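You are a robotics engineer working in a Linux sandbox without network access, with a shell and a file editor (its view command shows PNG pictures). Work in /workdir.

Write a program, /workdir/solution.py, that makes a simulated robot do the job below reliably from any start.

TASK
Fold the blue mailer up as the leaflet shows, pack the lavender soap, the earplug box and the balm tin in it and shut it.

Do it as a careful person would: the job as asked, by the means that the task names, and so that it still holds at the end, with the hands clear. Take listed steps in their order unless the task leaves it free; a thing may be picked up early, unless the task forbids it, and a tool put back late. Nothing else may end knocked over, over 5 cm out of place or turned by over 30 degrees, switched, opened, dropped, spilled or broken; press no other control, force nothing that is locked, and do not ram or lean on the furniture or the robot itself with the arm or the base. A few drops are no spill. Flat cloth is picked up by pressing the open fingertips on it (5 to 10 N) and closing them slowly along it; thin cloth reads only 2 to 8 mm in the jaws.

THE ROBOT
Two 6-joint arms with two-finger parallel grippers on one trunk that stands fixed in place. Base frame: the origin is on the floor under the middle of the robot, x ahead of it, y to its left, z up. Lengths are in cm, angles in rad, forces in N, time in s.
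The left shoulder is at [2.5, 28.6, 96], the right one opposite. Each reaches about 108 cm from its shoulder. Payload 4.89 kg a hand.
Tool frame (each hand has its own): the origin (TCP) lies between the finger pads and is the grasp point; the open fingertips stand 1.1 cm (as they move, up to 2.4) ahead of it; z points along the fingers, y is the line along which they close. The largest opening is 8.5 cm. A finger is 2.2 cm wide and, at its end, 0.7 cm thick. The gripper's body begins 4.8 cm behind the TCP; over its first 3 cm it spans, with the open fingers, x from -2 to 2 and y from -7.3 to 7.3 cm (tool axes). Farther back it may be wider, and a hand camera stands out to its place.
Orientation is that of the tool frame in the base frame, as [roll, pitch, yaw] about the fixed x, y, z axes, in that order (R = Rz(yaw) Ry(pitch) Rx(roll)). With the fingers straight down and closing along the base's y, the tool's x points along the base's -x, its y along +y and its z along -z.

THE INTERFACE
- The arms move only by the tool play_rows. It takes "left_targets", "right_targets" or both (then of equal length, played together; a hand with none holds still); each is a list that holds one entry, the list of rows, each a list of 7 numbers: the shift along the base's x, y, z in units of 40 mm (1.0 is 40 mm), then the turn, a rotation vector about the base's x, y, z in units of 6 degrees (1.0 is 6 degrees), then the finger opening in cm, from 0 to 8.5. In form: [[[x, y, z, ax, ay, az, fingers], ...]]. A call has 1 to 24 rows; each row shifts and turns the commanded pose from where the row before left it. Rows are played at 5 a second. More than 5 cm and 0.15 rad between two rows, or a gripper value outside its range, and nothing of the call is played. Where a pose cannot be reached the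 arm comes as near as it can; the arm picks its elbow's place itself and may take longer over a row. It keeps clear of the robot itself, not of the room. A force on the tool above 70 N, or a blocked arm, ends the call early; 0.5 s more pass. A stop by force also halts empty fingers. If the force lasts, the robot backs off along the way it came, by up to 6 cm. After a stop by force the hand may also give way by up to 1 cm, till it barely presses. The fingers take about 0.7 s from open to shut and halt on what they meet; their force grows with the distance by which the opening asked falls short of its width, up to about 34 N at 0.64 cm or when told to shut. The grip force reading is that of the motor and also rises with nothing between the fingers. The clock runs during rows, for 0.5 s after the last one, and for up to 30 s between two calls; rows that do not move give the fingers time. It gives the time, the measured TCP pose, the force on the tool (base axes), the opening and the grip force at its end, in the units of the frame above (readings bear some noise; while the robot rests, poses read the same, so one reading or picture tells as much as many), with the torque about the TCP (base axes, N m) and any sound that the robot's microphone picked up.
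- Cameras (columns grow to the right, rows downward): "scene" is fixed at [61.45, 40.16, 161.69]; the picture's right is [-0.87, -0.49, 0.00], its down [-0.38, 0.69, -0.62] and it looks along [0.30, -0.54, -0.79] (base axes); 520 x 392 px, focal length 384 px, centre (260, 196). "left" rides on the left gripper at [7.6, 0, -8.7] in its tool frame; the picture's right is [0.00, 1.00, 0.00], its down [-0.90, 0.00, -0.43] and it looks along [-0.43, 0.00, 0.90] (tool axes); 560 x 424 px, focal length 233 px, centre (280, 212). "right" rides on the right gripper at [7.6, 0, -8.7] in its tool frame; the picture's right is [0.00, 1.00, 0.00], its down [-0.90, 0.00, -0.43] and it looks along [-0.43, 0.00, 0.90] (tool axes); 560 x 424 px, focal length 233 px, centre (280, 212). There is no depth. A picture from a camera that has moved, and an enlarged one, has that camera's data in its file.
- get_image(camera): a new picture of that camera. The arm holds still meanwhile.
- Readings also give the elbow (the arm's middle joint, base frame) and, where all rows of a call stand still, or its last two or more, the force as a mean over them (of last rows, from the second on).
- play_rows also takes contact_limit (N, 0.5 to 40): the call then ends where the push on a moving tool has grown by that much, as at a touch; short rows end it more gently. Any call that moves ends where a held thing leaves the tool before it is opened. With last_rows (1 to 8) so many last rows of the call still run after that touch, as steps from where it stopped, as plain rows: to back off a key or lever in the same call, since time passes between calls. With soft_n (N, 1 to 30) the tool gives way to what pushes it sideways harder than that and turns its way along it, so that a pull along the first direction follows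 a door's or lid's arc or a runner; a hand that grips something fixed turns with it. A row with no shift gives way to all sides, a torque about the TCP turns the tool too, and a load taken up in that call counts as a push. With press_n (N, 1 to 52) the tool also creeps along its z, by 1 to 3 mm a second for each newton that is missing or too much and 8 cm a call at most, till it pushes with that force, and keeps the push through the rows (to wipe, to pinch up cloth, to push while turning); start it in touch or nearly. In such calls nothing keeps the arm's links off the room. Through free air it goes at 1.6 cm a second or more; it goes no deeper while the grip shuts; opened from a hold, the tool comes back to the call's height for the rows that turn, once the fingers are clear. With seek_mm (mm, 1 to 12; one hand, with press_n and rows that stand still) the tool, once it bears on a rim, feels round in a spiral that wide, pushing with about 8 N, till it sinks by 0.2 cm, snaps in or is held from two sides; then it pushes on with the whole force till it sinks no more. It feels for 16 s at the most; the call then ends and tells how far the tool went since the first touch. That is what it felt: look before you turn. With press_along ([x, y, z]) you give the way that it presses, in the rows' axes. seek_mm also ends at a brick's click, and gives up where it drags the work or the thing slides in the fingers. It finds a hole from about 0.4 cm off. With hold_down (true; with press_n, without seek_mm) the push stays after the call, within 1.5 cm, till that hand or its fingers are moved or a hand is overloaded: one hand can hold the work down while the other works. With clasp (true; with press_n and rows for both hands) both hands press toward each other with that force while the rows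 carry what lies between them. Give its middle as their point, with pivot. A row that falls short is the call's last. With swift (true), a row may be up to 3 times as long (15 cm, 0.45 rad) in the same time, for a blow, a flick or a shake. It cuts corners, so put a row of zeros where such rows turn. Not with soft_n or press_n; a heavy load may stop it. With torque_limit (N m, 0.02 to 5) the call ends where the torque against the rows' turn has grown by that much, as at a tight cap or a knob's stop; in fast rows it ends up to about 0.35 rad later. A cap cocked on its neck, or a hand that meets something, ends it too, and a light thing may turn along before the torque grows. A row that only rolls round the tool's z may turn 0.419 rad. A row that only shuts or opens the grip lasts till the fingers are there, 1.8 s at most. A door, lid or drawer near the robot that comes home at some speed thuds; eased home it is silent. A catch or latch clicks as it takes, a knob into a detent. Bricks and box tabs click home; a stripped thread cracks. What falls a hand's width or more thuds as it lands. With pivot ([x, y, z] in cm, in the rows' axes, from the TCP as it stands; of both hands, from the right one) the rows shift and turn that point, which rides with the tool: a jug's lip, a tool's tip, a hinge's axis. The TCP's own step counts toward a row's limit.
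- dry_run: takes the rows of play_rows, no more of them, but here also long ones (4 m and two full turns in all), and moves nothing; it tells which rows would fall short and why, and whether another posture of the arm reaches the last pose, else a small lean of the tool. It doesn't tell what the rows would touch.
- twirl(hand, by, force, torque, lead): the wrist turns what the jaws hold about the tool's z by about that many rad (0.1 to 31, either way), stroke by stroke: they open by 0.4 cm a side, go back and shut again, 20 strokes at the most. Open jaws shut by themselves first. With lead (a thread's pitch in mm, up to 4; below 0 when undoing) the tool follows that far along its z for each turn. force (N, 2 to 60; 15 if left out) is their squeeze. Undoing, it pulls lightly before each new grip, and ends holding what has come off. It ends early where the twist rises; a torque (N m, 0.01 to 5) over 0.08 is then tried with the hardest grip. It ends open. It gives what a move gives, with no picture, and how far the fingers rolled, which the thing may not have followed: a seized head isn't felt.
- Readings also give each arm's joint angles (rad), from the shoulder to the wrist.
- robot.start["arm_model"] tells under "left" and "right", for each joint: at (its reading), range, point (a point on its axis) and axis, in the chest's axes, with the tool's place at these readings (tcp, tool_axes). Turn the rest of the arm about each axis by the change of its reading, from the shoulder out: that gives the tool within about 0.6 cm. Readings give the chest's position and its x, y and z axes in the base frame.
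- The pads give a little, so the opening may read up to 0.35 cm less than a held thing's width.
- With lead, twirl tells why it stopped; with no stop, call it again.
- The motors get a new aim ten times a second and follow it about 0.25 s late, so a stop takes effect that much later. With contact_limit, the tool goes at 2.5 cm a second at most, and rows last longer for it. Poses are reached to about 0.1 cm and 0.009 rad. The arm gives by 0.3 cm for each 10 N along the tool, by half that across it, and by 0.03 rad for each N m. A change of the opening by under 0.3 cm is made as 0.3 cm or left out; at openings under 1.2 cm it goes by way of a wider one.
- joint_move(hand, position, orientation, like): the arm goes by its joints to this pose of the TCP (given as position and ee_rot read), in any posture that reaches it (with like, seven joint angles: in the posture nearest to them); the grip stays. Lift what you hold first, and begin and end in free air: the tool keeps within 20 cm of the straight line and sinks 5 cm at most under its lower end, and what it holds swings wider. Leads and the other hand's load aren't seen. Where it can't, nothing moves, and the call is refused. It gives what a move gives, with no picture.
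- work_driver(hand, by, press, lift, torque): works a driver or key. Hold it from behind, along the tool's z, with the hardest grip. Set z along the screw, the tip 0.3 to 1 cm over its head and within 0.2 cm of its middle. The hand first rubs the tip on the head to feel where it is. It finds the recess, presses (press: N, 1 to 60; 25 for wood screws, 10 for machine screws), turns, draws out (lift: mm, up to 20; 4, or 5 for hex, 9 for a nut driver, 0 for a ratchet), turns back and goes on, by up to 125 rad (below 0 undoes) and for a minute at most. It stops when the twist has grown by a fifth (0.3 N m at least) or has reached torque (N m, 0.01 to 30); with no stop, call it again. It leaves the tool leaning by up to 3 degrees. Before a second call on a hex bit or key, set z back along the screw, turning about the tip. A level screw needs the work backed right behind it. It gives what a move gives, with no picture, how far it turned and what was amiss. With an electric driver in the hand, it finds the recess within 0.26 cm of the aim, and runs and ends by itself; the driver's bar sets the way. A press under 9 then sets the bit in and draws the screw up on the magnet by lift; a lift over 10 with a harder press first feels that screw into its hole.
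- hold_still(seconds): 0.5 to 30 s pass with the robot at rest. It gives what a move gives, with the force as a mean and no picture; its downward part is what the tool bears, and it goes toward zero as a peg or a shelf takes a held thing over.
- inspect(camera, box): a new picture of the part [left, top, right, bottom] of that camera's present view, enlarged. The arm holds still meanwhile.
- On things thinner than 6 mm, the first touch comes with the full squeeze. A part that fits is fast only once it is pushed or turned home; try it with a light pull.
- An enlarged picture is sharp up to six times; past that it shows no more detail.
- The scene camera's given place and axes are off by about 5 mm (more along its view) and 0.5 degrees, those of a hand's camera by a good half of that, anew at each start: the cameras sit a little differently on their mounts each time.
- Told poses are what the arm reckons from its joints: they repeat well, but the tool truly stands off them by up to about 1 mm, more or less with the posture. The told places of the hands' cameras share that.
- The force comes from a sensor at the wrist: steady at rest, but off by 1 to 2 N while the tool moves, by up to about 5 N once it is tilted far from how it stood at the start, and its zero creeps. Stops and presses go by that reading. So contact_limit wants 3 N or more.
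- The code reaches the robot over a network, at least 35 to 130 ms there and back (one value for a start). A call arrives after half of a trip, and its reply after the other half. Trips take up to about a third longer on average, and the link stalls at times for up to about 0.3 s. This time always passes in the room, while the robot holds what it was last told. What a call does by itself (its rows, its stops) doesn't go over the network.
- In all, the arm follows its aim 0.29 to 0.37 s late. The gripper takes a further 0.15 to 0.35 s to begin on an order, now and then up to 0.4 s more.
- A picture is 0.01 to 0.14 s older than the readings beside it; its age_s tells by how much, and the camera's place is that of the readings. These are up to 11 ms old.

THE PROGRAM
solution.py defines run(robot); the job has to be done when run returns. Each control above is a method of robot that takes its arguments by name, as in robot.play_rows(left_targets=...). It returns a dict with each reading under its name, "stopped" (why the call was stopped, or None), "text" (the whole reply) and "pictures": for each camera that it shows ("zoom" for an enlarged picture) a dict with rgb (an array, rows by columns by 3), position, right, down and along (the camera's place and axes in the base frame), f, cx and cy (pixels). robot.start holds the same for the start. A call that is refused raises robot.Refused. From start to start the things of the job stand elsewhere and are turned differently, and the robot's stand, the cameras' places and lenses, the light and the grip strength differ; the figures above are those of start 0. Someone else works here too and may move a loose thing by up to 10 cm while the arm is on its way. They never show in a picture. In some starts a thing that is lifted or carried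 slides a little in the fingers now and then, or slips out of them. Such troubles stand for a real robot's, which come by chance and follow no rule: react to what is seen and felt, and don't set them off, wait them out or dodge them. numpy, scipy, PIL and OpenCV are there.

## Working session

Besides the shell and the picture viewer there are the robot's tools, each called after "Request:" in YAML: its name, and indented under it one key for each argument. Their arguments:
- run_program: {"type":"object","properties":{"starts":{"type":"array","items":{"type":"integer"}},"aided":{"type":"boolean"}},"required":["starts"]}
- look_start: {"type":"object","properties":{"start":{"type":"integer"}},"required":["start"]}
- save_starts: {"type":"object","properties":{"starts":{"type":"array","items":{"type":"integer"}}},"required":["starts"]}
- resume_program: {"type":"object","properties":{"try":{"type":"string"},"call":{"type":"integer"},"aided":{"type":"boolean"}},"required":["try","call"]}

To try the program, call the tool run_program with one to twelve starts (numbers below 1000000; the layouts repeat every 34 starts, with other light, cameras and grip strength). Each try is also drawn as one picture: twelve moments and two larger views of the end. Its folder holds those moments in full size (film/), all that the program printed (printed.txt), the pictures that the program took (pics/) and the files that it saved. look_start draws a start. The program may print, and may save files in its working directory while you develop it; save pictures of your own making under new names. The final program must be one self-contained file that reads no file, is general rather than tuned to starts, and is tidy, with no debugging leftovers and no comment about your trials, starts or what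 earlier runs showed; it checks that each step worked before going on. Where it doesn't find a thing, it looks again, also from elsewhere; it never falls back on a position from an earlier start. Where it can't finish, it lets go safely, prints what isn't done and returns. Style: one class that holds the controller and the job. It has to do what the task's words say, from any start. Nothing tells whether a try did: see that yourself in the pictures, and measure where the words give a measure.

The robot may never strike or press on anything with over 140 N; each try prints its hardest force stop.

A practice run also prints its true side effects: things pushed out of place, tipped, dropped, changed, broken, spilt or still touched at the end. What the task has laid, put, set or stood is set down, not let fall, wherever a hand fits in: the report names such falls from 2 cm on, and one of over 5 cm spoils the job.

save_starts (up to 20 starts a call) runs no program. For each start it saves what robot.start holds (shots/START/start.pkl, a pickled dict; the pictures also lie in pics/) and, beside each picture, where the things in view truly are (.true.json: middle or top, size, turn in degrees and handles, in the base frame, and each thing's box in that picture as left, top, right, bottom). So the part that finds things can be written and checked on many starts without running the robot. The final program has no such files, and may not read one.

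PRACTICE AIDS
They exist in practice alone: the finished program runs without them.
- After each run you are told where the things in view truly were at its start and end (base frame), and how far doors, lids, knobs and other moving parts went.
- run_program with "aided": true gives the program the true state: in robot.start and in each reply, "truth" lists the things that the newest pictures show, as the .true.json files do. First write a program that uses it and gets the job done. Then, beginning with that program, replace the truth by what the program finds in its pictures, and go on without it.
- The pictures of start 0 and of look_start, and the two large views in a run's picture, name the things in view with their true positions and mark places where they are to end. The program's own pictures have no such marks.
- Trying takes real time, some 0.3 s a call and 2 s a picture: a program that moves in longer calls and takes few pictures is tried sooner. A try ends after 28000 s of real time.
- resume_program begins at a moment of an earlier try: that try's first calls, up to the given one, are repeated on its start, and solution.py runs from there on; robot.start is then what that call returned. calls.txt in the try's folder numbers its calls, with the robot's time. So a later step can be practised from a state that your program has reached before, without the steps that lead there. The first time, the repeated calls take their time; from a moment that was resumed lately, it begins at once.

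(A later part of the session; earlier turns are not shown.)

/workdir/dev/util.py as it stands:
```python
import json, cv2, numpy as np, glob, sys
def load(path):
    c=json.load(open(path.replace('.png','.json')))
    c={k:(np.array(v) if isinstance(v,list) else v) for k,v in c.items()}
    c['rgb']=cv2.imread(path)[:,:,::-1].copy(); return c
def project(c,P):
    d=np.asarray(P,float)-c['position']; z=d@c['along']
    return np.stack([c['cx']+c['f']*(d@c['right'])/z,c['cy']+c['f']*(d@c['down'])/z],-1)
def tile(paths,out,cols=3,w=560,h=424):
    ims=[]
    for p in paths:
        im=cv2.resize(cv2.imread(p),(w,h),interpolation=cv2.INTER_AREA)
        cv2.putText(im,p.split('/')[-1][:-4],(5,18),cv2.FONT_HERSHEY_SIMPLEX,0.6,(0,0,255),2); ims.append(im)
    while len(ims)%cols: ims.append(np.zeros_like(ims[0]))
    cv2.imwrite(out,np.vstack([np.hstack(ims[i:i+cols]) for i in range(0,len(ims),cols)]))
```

```bash
cd /workdir && wc -l dev/*.py && cat /tmp/main.py
```

```text
   22 dev/fake.py
  111 dev/lib.py
   83 dev/lib2.py
   19 dev/mosaic.py
   18 dev/sheet.py
   88 dev/steps.py
   10 dev/t.py
   15 dev/util.py
  366 total
@guard
def run(robot):
    s=Steps(robot)
    s.slide((60.0,-4.5),-90)
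    s.back_wall()
    s.front_wall()
    s.ear('right',-1); s.ear('right',1)
    s.square_up('right'); s.see()
    s.side_wall('right')
    s.move(left=[s.hold('left',10,0,8),s.at((-3,18,14),(-10,25))]); s.note('free'); s.locate(); s.see()
    s.square_up('left'); s.see()
    s.ear('left',-1,88); s.ear('left',1,88); s.see()
    s.side_wall('left'); s.see()
```

```bash
cd /workdir && cat dev/lib.py dev/lib2.py
```

```text
import numpy as np, json, cv2
from scipy.spatial.transform import Rotation as Rot
np.set_printoptions(precision=2, suppress=True, linewidth=160)
_log=open('log.txt','w')
_print=print
def print(*a): _print(*a,file=_log,flush=True)
DOWN=np.diag([-1.,1.,-1.])
def rx(d): return Rot.from_euler('x',d,degrees=True).as_matrix()
def ry(d): return Rot.from_euler('y',d,degrees=True).as_matrix()
def rz(d): return Rot.from_euler('z',d,degrees=True).as_matrix()
def A(*a): return np.array(a,float)
class Abort(Exception): pass
class Rig:
    def __init__(s,robot):
        s.r=robot; s.last=robot.start; s.n=0
        s.cmd={h:s.pose(h) for h in('left','right')}
        s.grip={h:min(8.5,max(0,s.last[h+'_gripper_width'])) for h in('left','right')}
        s.truth={}; s.take(robot.start)
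    def take(s,r):
        if 'left_position' in r: s.last=r
        for t in r.get('truth') or []: s.truth[t['name'].replace('blue mailer ','')]=t
        return r
    def call(s,name,**k):
        r=getattr(s.r,name)(**k); s.n+=1
        return s.take(r)
    def pose(s,h):
        return np.array(s.last[h+'_position'],float),Rot.from_euler('xyz',s.last[h+'_ee_rot']).as_matrix()
    def force(s,h): return np.array(s.last[h+'_ft_force'])
    def sync(s,h): s.cmd[h]=s.pose(h)
    def play(s,paths,step=3.0,turn=0.12,verbose=True,**opt):
        """paths: hand -> list of (p,R,grip), equal lengths"""
        hs=list(paths); rows={h:[] for h in hs}; ends={h:[] for h in hs}
        cur={h:s.cmd[h] for h in hs}
        for i in range(len(paths[hs[0]])):
            d={}
            for h in hs:
                p,R,g=paths[h][i]
                p=cur[h][0] if p is None else np.array(p,float); R=cur[h][1] if R is None else R
                if g is not None: s.grip[h]=g
                d[h]=(p-cur[h][0],Rot.from_matrix(R@cur[h][1].T).as_rotvec(),p,R)
            n=max(1,*[int(np.ceil(max(np.linalg.norm(d[h][0])/step,np.linalg.norm(d[h][1])/turn)-1e-6)) for h in hs])
            for h in hs:
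                for k in range(n):
                    rows[h].append([*map(float,d[h][0]/n/4),*map(float,np.degrees(d[h][1])/n/6),float(s.grip[h])])
                    ends[h].append((cur[h][0]+d[h][0]*(k+1)/n,Rot.from_rotvec(d[h][1]*(k+1)/n).as_matrix()@cur[h][1]))
                cur[h]=d[h][2:]
        N=len(rows[hs[0]])
        for a in range(0,N,24):
            r=s.call('play_rows',**{h+'_targets':[rows[h][a:a+24]] for h in hs},**opt)
            for h in hs: s.cmd[h]=ends[h][min(a+24,N)-1]
            if r['stopped'] or 'out of reach' in r['text']:
                for h in hs: s.sync(h)
                if not r['stopped'] or 'contact_limit' not in opt: raise Abort('STOP '+str(r['stopped'])+extra(r))
                break
        if verbose:
            for h in hs:
                p,R=s.pose(h)
                print(f'#{s.n} t={r["t"]} {h} p',p,'err',p-s.cmd[h][0],'rot %.1f'%np.degrees(Rot.from_matrix(R@s.cmd[h][1].T).magnitude()),'F',s.force(h),'w',r[h+'_gripper_width'],r[h+'_grip_force'],(r['stopped'] or '')[:70],extra(r))
        return r
    def go(s,h,p=None,R=None,g=None,**k): return s.play({h:[(p,R,g)]},**k)
    def jm(s,h,p,R,**k):
        r=s.call('joint_move',hand=h,position=list(map(float,p)),orientation=list(map(float,Rot.from_matrix(R).as_euler('xyz'))),**k)
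        s.sync(h); print(f'#{s.n} jm',h,s.pose(h)[0],r[h+'_joint angles'],r['stopped'] or ''); return r
    def pic(s,c): return s.call('get_image',camera=c)['pictures'][c]
    def zoom(s,c,box): return s.call('inspect',camera=c,box=[int(b) for b in box])['pictures']['zoom']
    def zoom_at(s,cam,c,P,rad):
        u,v=project(cam,P); z=(np.array(P)-cam['position'])@cam['along']; r=cam['f']*rad/z
        H,W=cam['rgb'].shape[:2]; w=min(r*W/H,W/2); r=min(r,H/2)
        u=np.clip(u,w,W-w); v=np.clip(v,r,H-r)
        return s.zoom(c,[u-w,v-r,u+w,v+r])
    def angles(s,r=None):
        T=(r or {}).get('truth') or s.truth.values()
        return ', '.join(f"{t['name'].replace('blue mailer ','')} {t['now']:.0f}" for t in sorted(T,key=lambda t:t['name']) if 'now' in t)
def extra(r):
    keys=('t:','left_','right_','chest','left joints','right joints','stopped in')
    return ' | '.join(l for l in r['text'].split('\n') if not l.startswith(keys))
def project(c,P):
    d=np.asarray(P,float)-c['position']; z=d@np.array(c['along'])
    return np.stack([c['cx']+c['f']*(d@np.array(c['right']))/z,c['cy']+c['f']*(d@np.array(c['down']))/z],-1)
def unit(v):
    v=np.array(v,float); return v/np.linalg.norm(v)
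def frame(z,x):
    z=unit(z); x=unit(np.array(x,float)-z*(z@np.array(x,float))); return np.column_stack([x,np.cross(z,x),z])
def tiplen(g): return np.sqrt(5.75**2-(g/2-0.57)**2)-3.32
class Box:
    def __init__(b,c,yaw): b.c=A(c[0],c[1],74.0); b.R=rz(yaw+90)
    def P(b,u,v,z): return b.c+b.R@A(u,v,z)
    def loc(b,p): return b.R.T@(np.array(p)-b.c)
    def tip(b,p,R,g=0):
        R=b.R@R; return (b.P(*p)-R[:,2]*tiplen(g),R,g)
    def pad(b,p,R,g,out):
        # the lower edge of the inner face of the finger that lies toward `out` is put at p
        y=R[:,1]*np.sign(R[:,1]@np.array(out)); return b.tip(np.array(p)-y*g/2,R,g)
def tbox(s):
    t=s.truth['blue mailer']; return Box(t['centre'],t['yaw'])
def ik(h,p,R):
    """joint angles (7) and link points; None if out of reach"""
    sg=1 if h=='left' else -1
    S=A(6,42*sg,96); z=R[:,2]; W=p-24.2*z; d=W-S; off=-13.4*sg
    psi=np.arctan2(d[1],d[0])-np.arcsin(off/np.hypot(d[0],d[1]))
    e=A(np.cos(psi),np.sin(psi),0); n=A(-np.sin(psi),np.cos(psi),0)
    a5=unit(np.cross(z,n)); P4=W-10*a5
    r,hh=(P4-S)@e,(P4-S)[2]; L=np.hypot(r,hh)
    c=(L*L-42.5**2-39.2**2)/(2*42.5*39.2)
    q3=np.arccos(np.clip(c,-1,1))
    q1=np.arctan2(r,hh)-np.arctan2(39.2*np.sin(q3),42.5+39.2*np.cos(q3))
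    q4=q1+q3-np.arctan2(-a5[2],a5@e)
    q5=np.arccos(np.clip(-sg*(z@n),-1,1))
    q6=np.arctan2(R[:,0]@np.cross(z,-a5),R[:,0]@-a5)
    E=S+42.5*(np.sin(q1)*e+np.cos(q1)*A(0,0,1))
    return dict(q=A(-sg*psi,q1,0,q3,q4,q5,-sg*q6),slack=81.7-L,W=W,P4=P4,n=n*sg,E=E,S=S,a5=a5)
SG={'left':1,'right':-1}; OTHER={'left':'right','right':'left'}
def orient(lean=(0,0),yaw=0):
    """hand's body leans by lean=(toward +x, toward +y) degrees; yaw 0 = camera toward -x"""
    return Rot.from_rotvec(np.radians([-lean[1],lean[0],0])).as_matrix()@rz(yaw)@DOWN
def split(R):
    up=-R[:,2]; n=np.hypot(up[0],up[1]); a=np.degrees(np.arctan2(n,up[2]))
    lean=up[:2]/max(n,1e-9)*a
    Y=orient(lean).T@R
    return lean,-np.degrees(np.arctan2(Y[1,0],Y[0,0]))
def wrap(a): return (a+180)%360-180
def cs(a): return A(np.cos(np.radians(a)),np.sin(np.radians(a)))
def glide(h,a,b,n):
    """n poses from a to b; the wrist stays inside its range"""
    out=[]; ends=[]
    for p,R in (a,b):
        lean,yaw=split(R); q=ik(h,p,R)['q']
        mid=np.degrees(SG[h]*(q[6]-q[0])); ends.append(np.r_[p,lean,mid+wrap(yaw-mid)])
    for t in np.linspace(0,1,n+1)[1:]:
        e=ends[0]+(ends[1]-ends[0])*t; out.append((e[:3],orient(e[3:5],e[5])))
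    return out
def spheres(h,p,R,g):
    k=ik(h,p,R); t=tiplen(g); S=[]
    for y in (1,-1):
        S+=[(0,y*(g/2+.4),t-.9,1.1),(0,y*(g/2+.7),t-2.6,1.3),(0,y*(g/2+1.2),t-4.5,1.7),(0,y*(3+g/4),-4.2,2),(0,y*4.6,-6.3,2.2)]
    S+=[(0,0,-8.5,4),(0,0,-12,4.4),(0,0,-16,4.4),(0,0,-20,4.8),(0,0,-24.2,5.8),(8,0,-9.2,2.2),(5,0,-11,1.5),(-4.5,0,-10.5,2.2)]
    S=np.array(S); C=p+S[:,:3]@R.T
    P3=k['P4']+13.4*k['n']
    more=[(k['W']+k['P4'])/2,k['P4'],k['P4']+6.7*k['n']]+[P3+(k['E']-P3)*f for f in (0,.15,.3,.45)]
    return np.vstack([C,more]),np.r_[S[:,3],5,5.8,5,5.8,5,5,5]
def gap(L,R):
    a,ra=spheres('left',*L); b,rb=spheres('right',*R)
    return (np.linalg.norm(a[:,None]-b[None],axis=2)-ra[:,None]-rb[None]).min()
class Job(Rig):
    def at(s,p,lean=(0,0),yaw=0,g=0,n=None,R=None,edge=None):
        """fingertips' middle at p; with n, the fingers are shifted along n till they just touch the plane through p.
        edge=(direction, distance): the plane ends that far from p"""
        R=orient(lean,yaw) if R is None else R; p=np.array(p,float)
        if n is not None:
            n=unit(n); d=np.arange(0,5.01 if edge else 0.7,0.1); w=g/2+np.interp(d,[0,.55,.6,3,5],[.75,.75,1.4,1.45,3.2])
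            F=np.vstack([np.c_[0*d+x,y*w,-d] for x in(-1.1,1.1) for y in(-1,1)])@R.T
            if edge: F=F[F@np.array(edge[0],float)<=edge[1]]
            p=p-n*(F@n).min()
        return s.b.tip(p,R,g)
    def move(s,step=4.5,verbose=False,**kw):
        paths={h:kw.pop(h) for h in ('left','right') if h in kw}
        fine={h:[] for h in paths}; cur=dict(s.cmd)
        for i in range(max(map(len,paths.values()))):
            to={h:way[min(i,len(way)-1)] for h,way in paths.items()}; n=1
            for h,(p,R,g) in to.items():
                probe=glide(h,cur[h],(p,R),8); ang=sum(Rot.from_matrix(a[1]@b[1].T).magnitude() for a,b in zip([cur[h]]+probe,probe))
                n=max(n,int(np.ceil(max(np.linalg.norm(p-cur[h][0])/step,ang/0.135))))
            for h,(p,R,g) in to.items():
                fine[h]+=[(*q,g) for q in glide(h,cur[h],(p,R),n)]; cur[h]=(p,R)
        worst=99
        for i in range(len(next(iter(fine.values())))):
            now={h:fine[h][i] if h in fine else (*s.cmd[h],s.grip[h]) for h in SG}
            for h in fine:
                k=ik(h,*now[h][:2])
                if k['slack']<0.3 or abs(k['q'][6])>3.0 or not 0.2<k['q'][5]<2.9 or k['P4'][0]<22.5 or k['q'][3]>2.66: raise Abort(f"REACH {h} {s.b.loc(now[h][0])} slack {k['slack']:.1f} {k['q']} {k['P4']}")
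            worst=min(worst,gap(now['left'],now['right']))
        if worst<1.5: print('   gap %.1f'%worst)
        if worst<-0.5: raise Abort('HANDS')
        return s.play(fine,step=5,turn=0.149,verbose=verbose,**kw)
    def say(s,r,h,tag):
        s.note(tag); print('    ',extra(r),r[h+'_gripper_width'],r[h+'_grip_force'],s.b.loc(s.pose(h)[0]))
    def wait(s,t): return s.call('hold_still',seconds=t)
    def see(s,P=(0,0,4),rad=18):
        if not hasattr(s,'scene'): s.scene=s.r.start['pictures'].get('scene') if 'scene' in (s.r.start.get('pictures') or {}) else s.pic('scene')
        s.zoom_at(s.scene,'scene',s.b.P(*P),rad)
    def note(s,tag=''):
        T=[t for t in s.last.get('truth') or [] if 'now' in t and abs(t['now'])>2.5]
        short=lambda n:''.join(w[0] for w in n.split()[2:]).upper()
        m=s.truth['blue mailer']; f=lambda h:'%.1f %.1f %.1f'%tuple(s.b.R.T@s.force(h))
        print(f'#{s.n}',tag,'|',' '.join(f"{short(t['name'])}={t['now']:.0f}" for t in sorted(T,key=lambda t:t['name'])),'| %.1f %.1f %.1f'%tuple(s.b.loc(m['centre'])),'%.0f'%m['yaw'],m['tilt'],'| L',f('left'),'R',f('right'))
    def locate(s):
        m=s.truth['blue mailer']; s.b=Box(m['centre'],m['yaw'])
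def arc(hinge,r,th): return hinge+r*np.cos(np.radians(th)),0.15+r*np.sin(np.radians(th))
UP=(0,0,1)
def guard(f):
    def run(robot):
        try: f(robot)
        except Abort as e: print('ABORT',e)
    return run
```

```bash
cd /workdir && cat dev/steps.py; cat dev/t.py dev/p.sh dev/mk.sh
```

```text
def span(a,b,n): return np.linspace(a,b,n+1)[1:]
def sind(a): return np.sin(np.radians(a))
def cosd(a): return np.cos(np.radians(a))
class Steps(Job):
    def slide(s,goal,yaw):
        for i in range(3):
            s.locate(); g=Box(goal,yaw)
            if np.linalg.norm(s.b.c-g.c)<0.35 and abs(s.truth['blue mailer']['yaw']-yaw)<2: break
            g.c+=0.2*(g.c-s.b.c)
            two=lambda z:{h:[s.at((2,12*SG[h],z),(-10,20*SG[h]),n=UP)] for h in SG}
            s.move(**two(8)); s.move(**two(1.2)); s.move(**two(-0.25),step=0.5)
            s.b=g
            s.move(**two(-0.25),step=2.5); s.note('dragged')
            s.move(**two(4))
        s.locate()
    def back_wall(s,W='right',top=141):
        H=OTHER[W]; k=SG[W]
        hold=lambda u,z:s.at((u,0,z),(-54,0),0,8.5,n=UP)
        side=lambda v,z:s.at((26,k*v,z),(0,k*52),90*k,n=UP)
        s.move(**{H:[hold(-9.7,6),hold(-9.7,1.2)],W:[side(11,8),side(10,0.4)]})
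        s.move(**{H:[hold(-9.7,-1.1)]},step=0.6); s.note('tipped')
        s.move(**{W:[side(5.6,0.4)]},step=1.5)
        s.move(**{H:[hold(-9.7,1.5),hold(0.3,1.5)]},step=2); s.move(**{H:[hold(0.3,-0.9)]},step=0.5); s.note('held')
        def push(th):
            f=lambda *y:np.interp(th,[60,100,118,128],y)
            u,z=arc(5.15,f(20,20,11,6.3),th); n=A(sind(th),0,-cosd(th)); v=f(4.8,4.2,2,1)
            return s.at(A(u,k*v,z)+0.15*n,(f(0,8,20,20),k*f(52,45,15,10)),90*k,n=n,edge=((0,k,0),6.8-v))
        for a,b in [(12,45),(45,100),(100,128),(128,top-4),(top-4,top)]:
            s.move(**{W:[push(th) for th in span(a,b,6)]},step=2.5); s.note(b)
        s.wait(5)
        s.move(**{W:[push(th) for th in (128,118,109,100,90,80,72)]+[s.at((14,k*22,24),(0,k*45),90*k)]},step=4); s.note('released')
        s.move(**{H:[hold(0,4)]})
    def hold(s,H,z,u=1.7,lean=0): return s.at((u,SG[H]*8,z),(-lean,0),0,8.5,n=UP)
    def front_wall(s,W='right',top=141):
        H=OTHER[W]; k=SG[W]
        def push(th):
            r=np.interp(th,[0,55,135],[7.1,5.8,6.3]); out=A(-cosd(th),0,sind(th)); n=A(-sind(th),0,-cosd(th))
            return s.at(A(-5.15,k*3,0.15)+r*out+0.15*n,(np.interp(th,[0,90,135],[-38,-45,-25]),k*20),n=n,edge=(out,7.7-r))
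        s.move(**{H:[s.at((-1,-k*8,8),g=8.5),s.hold(H,1.5)],W:[s.at((0,k*24,22),(0,k*30),45*k)]})
        s.move(**{W:[s.at((-14,k*5,10),(-25,k*20)),s.at((-14.8,k*3,3),(-36,k*20)),s.at((-14.8,k*3,-3.2),(-36,k*20))]})
        s.move(**{H:[s.hold(H,-0.9)]},step=0.5); s.move(**{W:[push(-12)]},step=1); s.note('held')
        for a,b in [(-12,40),(40,100),(100,132),(132,top)]:
            s.move(**{W:[push(th) for th in span(a,b,6)]},step=1.5); s.note(b)
        s.wait(5)
        s.move(**{W:[push(th) for th in span(top,65,5)]},step=3); s.note('released')
        s.move(**{H:[s.hold(H,1.5),s.hold(H,1.5,0,8)]}); s.move(**{H:[s.hold(H,-0.9,0,8)]},step=0.6); s.note('held'); s.locate()
    def ear(s,W,end,wall=80,top=172):
        """end -1: front ear, +1: back ear"""
        k=SG[W]; inward=A(-end*sind(wall),0,cosd(wall)); out=A(0,k,0)
        hinge=A(end*(5.15+1.3*cosd(wall)),k*8.05,1.4)
        def push(e,r=3.4):
            n=sind(e)*out-cosd(e)*inward; n[2]=0; p=hinge+r*(cosd(e)*out+sind(e)*inward); p[2]=1.4
            swing=np.interp(e,[80,150],[0,12])
            return s.at(p+0.15*n,54*A(-end*sind(swing),k*cosd(swing)),k*end*swing,n=n)
        away=lambda u,v,z:s.at((u,k*v,z),(0,k*54))
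        s.move(**{W:[away(end*9.5,17,9),away(end*9.5,12.5,2),push(-20)]})
        for a,b in [(-20,90),(90,top)]:
            s.move(**{W:[push(e) for e in span(a,b,8)]},step=1); s.note(b)
        s.wait(4)
        s.move(**{W:[push(e) for e in span(top,90,5)]+[away(0,12,2),away(0,18,8)]},step=2); s.note('released')
    def square_up(s,W,top=93):
        k=SG[W]
        def front(th): return s.at((-5.3-6.3*cosd(th),k*3,6.3*sind(th)),(-35,k*25),n=(-sind(th),0,-cosd(th)))
        def back(th): return s.at((5.3+22.3*cosd(th),k*4,22.3*sind(th)),(5,k*45),n=(sind(th),0,-cosd(th)))
        s.move(**{W:[s.at((-11,k*16,12),(-20,k*30)),front(50)]})
        s.move(**{W:[front(th) for th in (70,85,top)]},step=1); s.note('front in')
        s.move(**{W:[front(70),s.at((-8,k*16,14),(-20,k*30)),s.at((2,k*18,24),(0,k*45)),s.at((17,k*14,22),(5,k*45)),back(58)]})
        s.move(**{W:[back(th) for th in (70,85,top+3)]},step=2); s.note('back in')
        s.move(**{W:[back(72),s.at((12,k*16,24),(5,k*45)),s.at((-2,k*20,20),(-10,k*30))]}); s.note('squared')
    def jaws(s,W,v,z,g,lean=0,u=-1): # the inner finger's pad is at v
        k=SG[W]; return s.b.pad((u,k*v,z),orient((-5,k*lean)),g,(0,-k,0))
    def side_wall(s,W):
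        k=SG[W]
        def lift(th):
            u=np.interp(th,[60,90],[-4.5,-3]); n=A(0,k*sind(th),-cosd(th)); lean=(-40+np.interp(th,[30,90],[0,10]),k*np.interp(th,[0,90],[20,35]))
            return s.at(A(u,k*(8.3+6.3*cosd(th)),0.15+6.3*sind(th))+0.15*n,lean,n=n,edge=((-1,0,0),u+5.3))
        s.move(**{W:[s.at((-7.5,k*16,6),(-30,k*20)),s.at((-7.3,k*14.5,-3),(-38,k*20))]})
        s.move(**{W:[lift(-6)]},step=1.5); s.note('hooked')
        for a,b in [(-6,15),(15,50),(50,92)]:
            s.move(**{W:[lift(th) for th in span(a,b,5)]},step=1.5); s.note(b)
        jaws=lambda *a:s.jaws(W,*a)
        s.move(**{W:[jaws(9.9,12.6,0,20),jaws(9.9,12.6,3.5,8),jaws(9.9,12.6,7,0)]},step=2); s.note('opened')
        def roll(f,r=4.7):
            v=8+(-r*sind(f))+np.interp(f,[0,90,110],[1.6,0.4,0]); z=8+r*cosd(f)+0.3*sind(f)
            return jaws(v-np.interp(f,[120,180],[0,0.45]),z,np.interp(f,[90,120,150],[7,5.3,3.3]))
        for a,b in [(0,90),(90,150)]:
            s.move(**{W:[roll(f) for f in span(a,b,8)]},step=1); s.note(b)
        r=s.move(**{W:[jaws(8.5-max(g,0.9),z,g) for z,g in [(3,3.3),(2,3.0),(1.8,2.5),(1.8,2.0),(1.8,1.5),(1.8,1.0),(1.8,0.3)] for _ in range(3)]},step=1); s.say(r,W,'shut')
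import sys,glob; sys.path.insert(0,'/workdir/dev')
from util import *
# usage: t.py run|last pattern cols scale [from to]
runs=sorted(glob.glob('/workdir/runs/*'),key=lambda p:int(p.split('/')[-1].split('_')[0]))
run=runs[-1] if sys.argv[1]=='last' else glob.glob(f'/workdir/runs/{sys.argv[1]}*')[0]
ps=sorted(set(p for pat in sys.argv[2].split(',') for p in glob.glob(f'{run}/pics/*{pat}*.png')))
ps=[p for p in ps if '/000_' not in p]
if len(sys.argv)>5: ps=ps[int(sys.argv[5]):int(sys.argv[6])]
sc=float(sys.argv[4])
tile(ps,'/workdir/view/a.png',int(sys.argv[3]),int(560*sc),int(424*sc)); print(run,len(ps))
#!/bin/bash
d=$(ls -d /workdir/runs/* | sort -t/ -k4 -n | tail -1); cat $(find $d -name log.txt)
#!/bin/bash
cd /workdir; touch dev/steps.py; cat dev/lib.py dev/lib2.py dev/steps.py - > solution.py
```

Request:
run_program:
  starts: [20]
  aided: true

```text
start 20: the program ran to its end; ended at 213 s after 84 calls; force stops 0; side effects: post right side is still touched; post right inner is still touched; post left side is still touched; post left inner is still touched; picture: runs/024_start20/film.png
truly, at the start (base frame, cm): blue mailer middle [73.8, -1.8, 74.1], turned -88.0 degrees; lavender soap middle [71.4, 28.8, 75.8], turned -73.0 degrees; blue mailer inside top [74.2, -1.8, 74.3], turned -88.0 degrees; earplug box middle [79.9, 31.3, 75.7], turned -73.0 degrees; balm tin middle [69.3, -37.4, 75.7], turned -158.0 degrees; blue mailer right front ear middle [65.3, -12.3, 74.1], turned to -0.0 degrees (shut 90.0, open 0.0); blue mailer left inner wall middle [73.3, 18.6, 74.2], turned to -0.0 degrees (shut 90.0, open 0.0); blue mailer front wall middle [64.9, -2.1, 74.1], turned to 0.0 degrees (shut 90.0, open 0.0); long cork mat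 middle [75.5, 29.9, 74.4], turned 17.0 degrees; blue mailer right wall top middle [74.3, -18.2, 74.1], turned to 0.0 degrees (shut 90.0, open 0.0); blue mailer left front ear middle [64.7, 8.2, 74.1], turned to -0.0 degrees (shut 90.0, open 0.0); blue mailer right inner wall middle [74.4, -22.3, 74.1], turned to 0.0 degrees (shut 90.0, open 0.0); blue mailer left wall top middle [73.4, 14.5, 74.2], turned to 0.0 degrees (shut 90.0, open 0.0); blue mailer right outer wall middle [74.2, -14.0, 74.1], turned to -0.0 degrees (shut 90.0, open 0.0); small cork mat middle [69.3, -37.4, 74.4], turned -68.0 degrees; blue mailer left outer wall middle [73.5, 10.4, 74.2], turned to 0.0 degrees (shut 90.0, open 0.0)
truly, at the end (base frame, cm): blue mailer middle [60.5, -4.5, 74.2], turned -89.0 degrees; lavender soap middle [71.4, 28.8, 75.8], turned -73.0 degrees; blue mailer inside top [60.9, -4.5, 74.4], turned -89.0 degrees; earplug box middle [79.9, 31.3, 75.7], turned -73.0 degrees; balm tin middle [69.3, -37.4, 75.7], turned -158.0 degrees; blue mailer left outer wall middle [60.4, 3.9, 78.1], turned to 89.9 degrees (shut 90.0, open 0.0); blue mailer left inner wall middle [60.4, 3.2, 78.4], turned to 110.8 degrees (shut 90.0, open 0.0); blue mailer right outer wall middle [60.6, -12.8, 78.1], turned to 90.3 degrees (shut 90.0, open 0.0); blue mailer right inner wall middle [60.6, -12.2, 78.5], turned to 118.2 degrees (shut 90.0, open 0.0); blue mailer right front ear middle [57.2, -12.5, 78.3], turned to 89.9 degrees (shut 90.0, open 0.0); blue mailer left front ear middle [57.0, 3.5, 78.3], turned to 89.5 degrees (shut 90.0, open 0.0); blue mailer left wall top middle [60.5, 3.5, 82.1], turned to 69.2 degrees (shut 90.0, open 0.0); blue mailer right wall top middle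 [60.7, -12.5, 82.1], turned to 61.5 degrees (shut 90.0, open 0.0); blue mailer left back ear middle [64.1, 3.6, 78.3], turned to 89.8 degrees (shut 90.0, open 0.0); blue mailer right back ear middle [64.3, -12.4, 78.3], turned to 89.9 degrees (shut 90.0, open 0.0); blue mailer front wall middle [54.8, -4.5, 78.1], turned to 81.0 degrees (shut 90.0, open 0.0)
truly, parts that move: blue mailer right front ear turns from 90 (shut) to 0 (open) degrees: -0 at the start, -1.5 to 169.5 on the way, 89.9 at the end; blue mailer left inner wall turns from 90 (shut) to 0 (open) degrees: -0 at the start, -0 to 110.8 on the way, 110.8 at the end; blue mailer front wall turns from 90 (shut) to 0 (open) degrees: 0 at the start, -6.6 to 135.2 on the way, 81 at the end; blue mailer right wall top turns from 90 (shut) to 0 (open) degrees: 0 at the start, 0 to 70.6 on the way, 61.5 at the end; blue mailer left front ear turns from 90 (shut) to 0 (open) degrees: -0 at the start, -1.5 to 166.4 on the way, 89.5 at the end; blue mailer right inner wall turns from 90 (shut) to 0 (open) degrees: 0 at the start, 0 to 118.7 on the way, 118.2 at the end; blue mailer left wall top turns from 90 (shut) to 0 (open) degrees: 0 at the start, 0 to 72.8 on the way, 69.2 at the end; blue mailer right outer wall turns from 90 (shut) to 0 (open) degrees: -0 at the start, -0 to 93.5 on the way, 90.3 at the end
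```

```bash
cd /workdir && dev/p.sh; python3 dev/t.py last zoom 2 1
```

```text
#4 dragged |  | 3.0 0.3 0.1 -89 0 | L 2.0 0.4 7.1 R 2.7 -0.8 6.2
#7 tipped |  | -0.1 0.0 0.7 -89 10 | L -1.7 0.2 1.6 R -1.2 -0.6 -1.0
#10 held | BW=7 FW=-6 L=5 | -0.1 0.1 0.1 -89 0 | L 0.6 1.2 24.7 R -1.2 -1.1 -2.2
#11 45 | BW=36 FW=-6 L=10 | -0.1 0.1 0.1 -89 0 | L 0.7 1.5 24.7 R -0.0 -1.4 -2.8
#12 100 | BW=93 FW=-6 L=9 | -0.1 0.1 0.1 -89 0 | L 0.7 1.4 25.0 R 0.0 0.1 -1.5
#13 128 | BW=126 FW=-6 | -0.1 0.1 0.1 -89 0 | L 0.7 0.9 24.7 R 1.0 0.1 1.7
#14 137 | BW=134 FW=-6 L=-7 | -0.1 0.1 0.1 -89 0 | L -0.1 0.8 24.6 R 5.8 0.9 2.1
#15 141 | BW=136 FW=-7 L=-11 | -0.1 0.1 0.1 -89 0 | L 0.0 0.8 24.2 R 8.3 -0.5 4.1
#17 released | BW=76 FW=-6 | -0.1 0.1 0.1 -89 0 | L -0.4 1.1 24.8 R -0.7 -0.7 -1.2
#22 held | BW=75 | -0.1 0.1 0.1 -89 0 | L -7.5 4.3 24.4 R -1.1 -1.1 0.0
#23 40 | BW=75 FW=38 | -0.1 0.1 0.2 -89 0 | L -6.6 4.4 25.0 R -1.8 -1.0 -3.2
#24 100 | BW=75 FW=97 | 0.0 0.0 0.1 -89 0 | L -5.8 3.1 24.3 R -3.2 -0.5 -0.4
#25 132 | BW=75 FW=129 | 0.0 0.0 0.1 -89 0 | L -5.7 3.0 24.2 R -3.2 -0.7 0.3
#26 141 | BW=75 FW=135 | 0.0 0.0 0.1 -89 0 | L -4.4 2.8 23.6 R -8.3 -0.6 6.8
#28 released | BW=75 FW=79 | 0.0 0.0 0.1 -89 0 | L -4.8 2.5 24.3 R -0.4 -1.4 0.0
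#30 held | BW=75 FW=79 | 0.0 0.0 0.1 -89 0 | L -5.5 4.1 23.9 R -0.5 -1.7 0.4
#32 90 | BW=75 FW=87 RFE=85 | 0.0 0.0 0.1 -88 0 | L -5.3 3.8 23.6 R -1.7 -2.2 -1.3
#33 172 | BW=75 FW=70 RFE=170 | 0.0 0.0 0.1 -89 0 | L -4.9 3.1 23.3 R 1.1 -1.2 -1.3
#35 released | BW=75 FW=70 | 0.0 0.0 0.1 -89 0 | L -4.8 3.0 23.4 R -1.3 -0.4 -1.7
#37 90 | BW=87 FW=70 RBE=87 RFE=99 | 0.0 0.0 0.1 -89 0 | L -4.8 2.9 23.1 R -0.3 -2.0 -0.8
#38 172 | BW=68 FW=70 RBE=162 RFE=99 | 0.0 0.0 0.1 -89 0 | L -4.5 2.8 23.5 R -2.5 -1.9 -1.3
#40 released | BW=68 FW=70 RFE=99 | 0.1 -0.0 0.1 -89 0 | L -4.5 2.7 23.1 R -1.1 -0.2 -1.6
#42 front in | BW=68 FW=90 RBE=94 RFE=99 | 0.1 -0.0 0.1 -89 0 | L -3.3 2.7 24.0 R -1.3 -1.2 -0.7
#44 back in | BW=93 FW=79 L=6 | 0.1 -0.0 0.2 -89 0 | L -3.3 1.9 24.0 R 0.4 -0.0 -2.1
#45 squared | BW=77 FW=79 RBE=94 RFE=99 | 0.1 -0.0 0.1 -89 0 | L -3.1 2.0 23.8 R 0.4 -0.3 -0.7
#48 hooked | BW=77 FW=79 RFE=99 | 0.1 -0.0 0.1 -89 0 | L -3.3 2.0 24.1 R -0.7 -0.9 -0.2
#49 15 | BW=77 FW=79 RFE=99 ROW=9 | 0.1 -0.0 0.1 -89 0 | L -3.3 1.3 23.7 R -1.7 -0.9 -2.0
#50 50 | BW=77 FW=79 RBE=94 RFE=99 ROW=48 | 0.1 -0.0 0.1 -88 0 | L -2.6 1.7 23.7 R -1.1 -1.8 -1.8
#51 92 | BW=77 FW=79 RBE=94 RFE=99 ROW=90 | 0.1 -0.0 0.1 -88 0 | L -2.6 1.4 23.5 R -1.1 -2.2 -1.2
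#52 opened | BW=77 FW=79 RFE=99 RIW=3 ROW=87 RWT=4 | 0.1 -0.0 0.1 -88 0 | L -2.6 1.3 23.7 R 0.1 -0.0 0.3
#53 90 | FW=79 RBE=105 RFE=109 RIW=16 ROW=94 RWT=68 | 0.1 -0.0 0.1 -88 0 | L -2.6 1.6 23.5 R 1.6 -0.7 2.7
#54 150 | BW=76 FW=79 RBE=99 RFE=99 RIW=81 ROW=92 RWT=71 | 0.1 -0.0 0.1 -88 0 | L -2.4 1.7 23.5 R 0.3 1.6 2.3
#55 shut | BW=76 FW=79 RBE=90 RFE=90 RIW=117 ROW=90 RWT=63 | 0.1 -0.0 0.2 -88 0 | L -2.6 2.0 23.6 R 0.1 -8.4 -0.2
      0.96 19.4 [-1.31 -7.99  4.15]
#56 free | BW=76 FW=79 RBE=90 RFE=90 RIW=118 ROW=90 RWT=62 | 0.2 0.3 0.2 -89 0 | L -0.6 -0.4 -0.1 R 0.2 -0.2 -0.1
#59 front in | BW=77 FW=80 RBE=90 RFE=90 RIW=118 ROW=90 RWT=62 | 0.8 -0.2 0.3 -93 1 | L -7.4 3.1 0.0 R 6.4 -2.8 0.8
#61 back in | BW=77 FW=81 L=26 RBE=90 RFE=90 RIW=118 ROW=90 RWT=61 TF=4 | 0.0 0.0 0.2 -89 1 | L 0.9 -0.7 0.5 R -0.8 0.2 0.4
#62 squared | BW=77 FW=81 L=9 RBE=90 RFE=90 RIW=118 ROW=90 RWT=61 | 0.1 -0.1 0.2 -89 0 | L -0.8 -0.2 0.6 R 0.1 0.3 0.5
#65 90 | FW=81 LFE=84 RBE=90 RFE=90 RIW=119 ROW=90 RWT=61 | 0.3 -0.1 0.2 -90 0 | L -1.1 1.0 -0.2 R 1.1 -0.8 0.1
#66 172 | BW=77 FW=81 LFE=166 RBE=90 RFE=90 RIW=119 ROW=90 RWT=61 | 0.0 0.0 0.2 -89 0 | L 1.0 0.7 0.1 R -0.8 -0.9 0.2
#68 released | BW=77 FW=81 RBE=90 RFE=90 RIW=119 ROW=90 RWT=61 | 0.1 -0.0 0.2 -89 0 | L -0.5 -1.4 -0.4 R 0.0 0.3 0.1
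#70 90 | FW=81 LBE=84 LFE=97 RBE=90 RFE=90 RIW=119 ROW=90 RWT=61 | -0.0 -0.1 0.2 -89 0 | L 0.3 0.6 0.3 R -0.4 -0.6 0.0
#71 172 | BW=77 FW=81 LBE=156 LFE=97 RBE=90 RFE=90 RIW=119 ROW=90 RWT=61 | 0.2 -0.1 0.2 -90 0 | L -2.2 0.6 -0.3 R 1.6 -0.5 -0.3
#73 released | BW=77 FW=81 RBE=90 RFE=90 RIW=119 ROW=90 RWT=61 | 0.2 -0.0 0.2 -90 0 | L -0.3 -1.2 -0.7 R 0.6 -0.0 -0.3
#76 hooked | BW=77 FW=81 LFE=97 RBE=90 RFE=90 RIW=119 ROW=90 RWT=61 | 0.1 -0.0 0.2 -89 0 | L -1.7 0.7 0.5 R 0.7 0.1 -0.2
#77 15 | BW=77 FW=81 LFE=97 LOW=6 RBE=90 RFE=90 RIW=118 ROW=90 RWT=61 | 0.2 -0.0 0.2 -90 1 | L -2.3 -0.9 -1.1 R 1.4 0.2 0.3
#78 50 | BW=77 FW=81 LFE=97 LOW=38 RBE=90 RFE=90 RIW=118 ROW=90 RWT=62 | 0.3 -0.0 0.4 -91 2 | L -3.4 -0.7 -1.5 R 1.8 -0.3 1.0
#79 92 | BW=77 FW=81 LFE=97 LOW=87 RBE=90 RFE=90 RIW=118 ROW=90 RWT=62 | 1.1 -0.2 0.4 -95 2 | L -5.6 1.0 -1.1 R 3.7 -1.8 2.1
#80 opened | BW=78 FW=81 LIW=3 LOW=86 LWT=4 RBE=90 RFE=90 RIW=118 ROW=90 RWT=62 | 0.2 -0.0 0.2 -89 1 | L -1.1 0.7 0.9 R 0.5 0.2 0.7
#81 90 | FW=81 LBE=102 LFE=106 LIW=14 LOW=92 LWT=70 RBE=90 RFE=90 RIW=118 ROW=90 RWT=62 | 0.2 -0.0 0.2 -89 0 | L -0.1 0.7 2.4 R 0.7 -0.9 0.0
#82 150 | FW=81 LBE=97 LFE=97 LIW=81 LOW=91 LWT=73 RBE=90 RFE=90 RIW=118 ROW=90 RWT=61 | 0.2 -0.0 0.2 -89 0 | L -0.7 -1.6 2.2 R 0.3 1.3 -0.3
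   gap 1.4
#83 shut | FW=81 LBE=90 LFE=90 LIW=111 LOW=90 LWT=69 RBE=90 RFE=90 RIW=118 ROW=90 RWT=62 | 0.2 -0.1 0.2 -89 1 | L -0.6 2.0 -0.6 R 0.5 -1.5 0.9
      0.91 24.0 [-1.31  7.93  4.25]
/workdir/runs/024_start20 5
```

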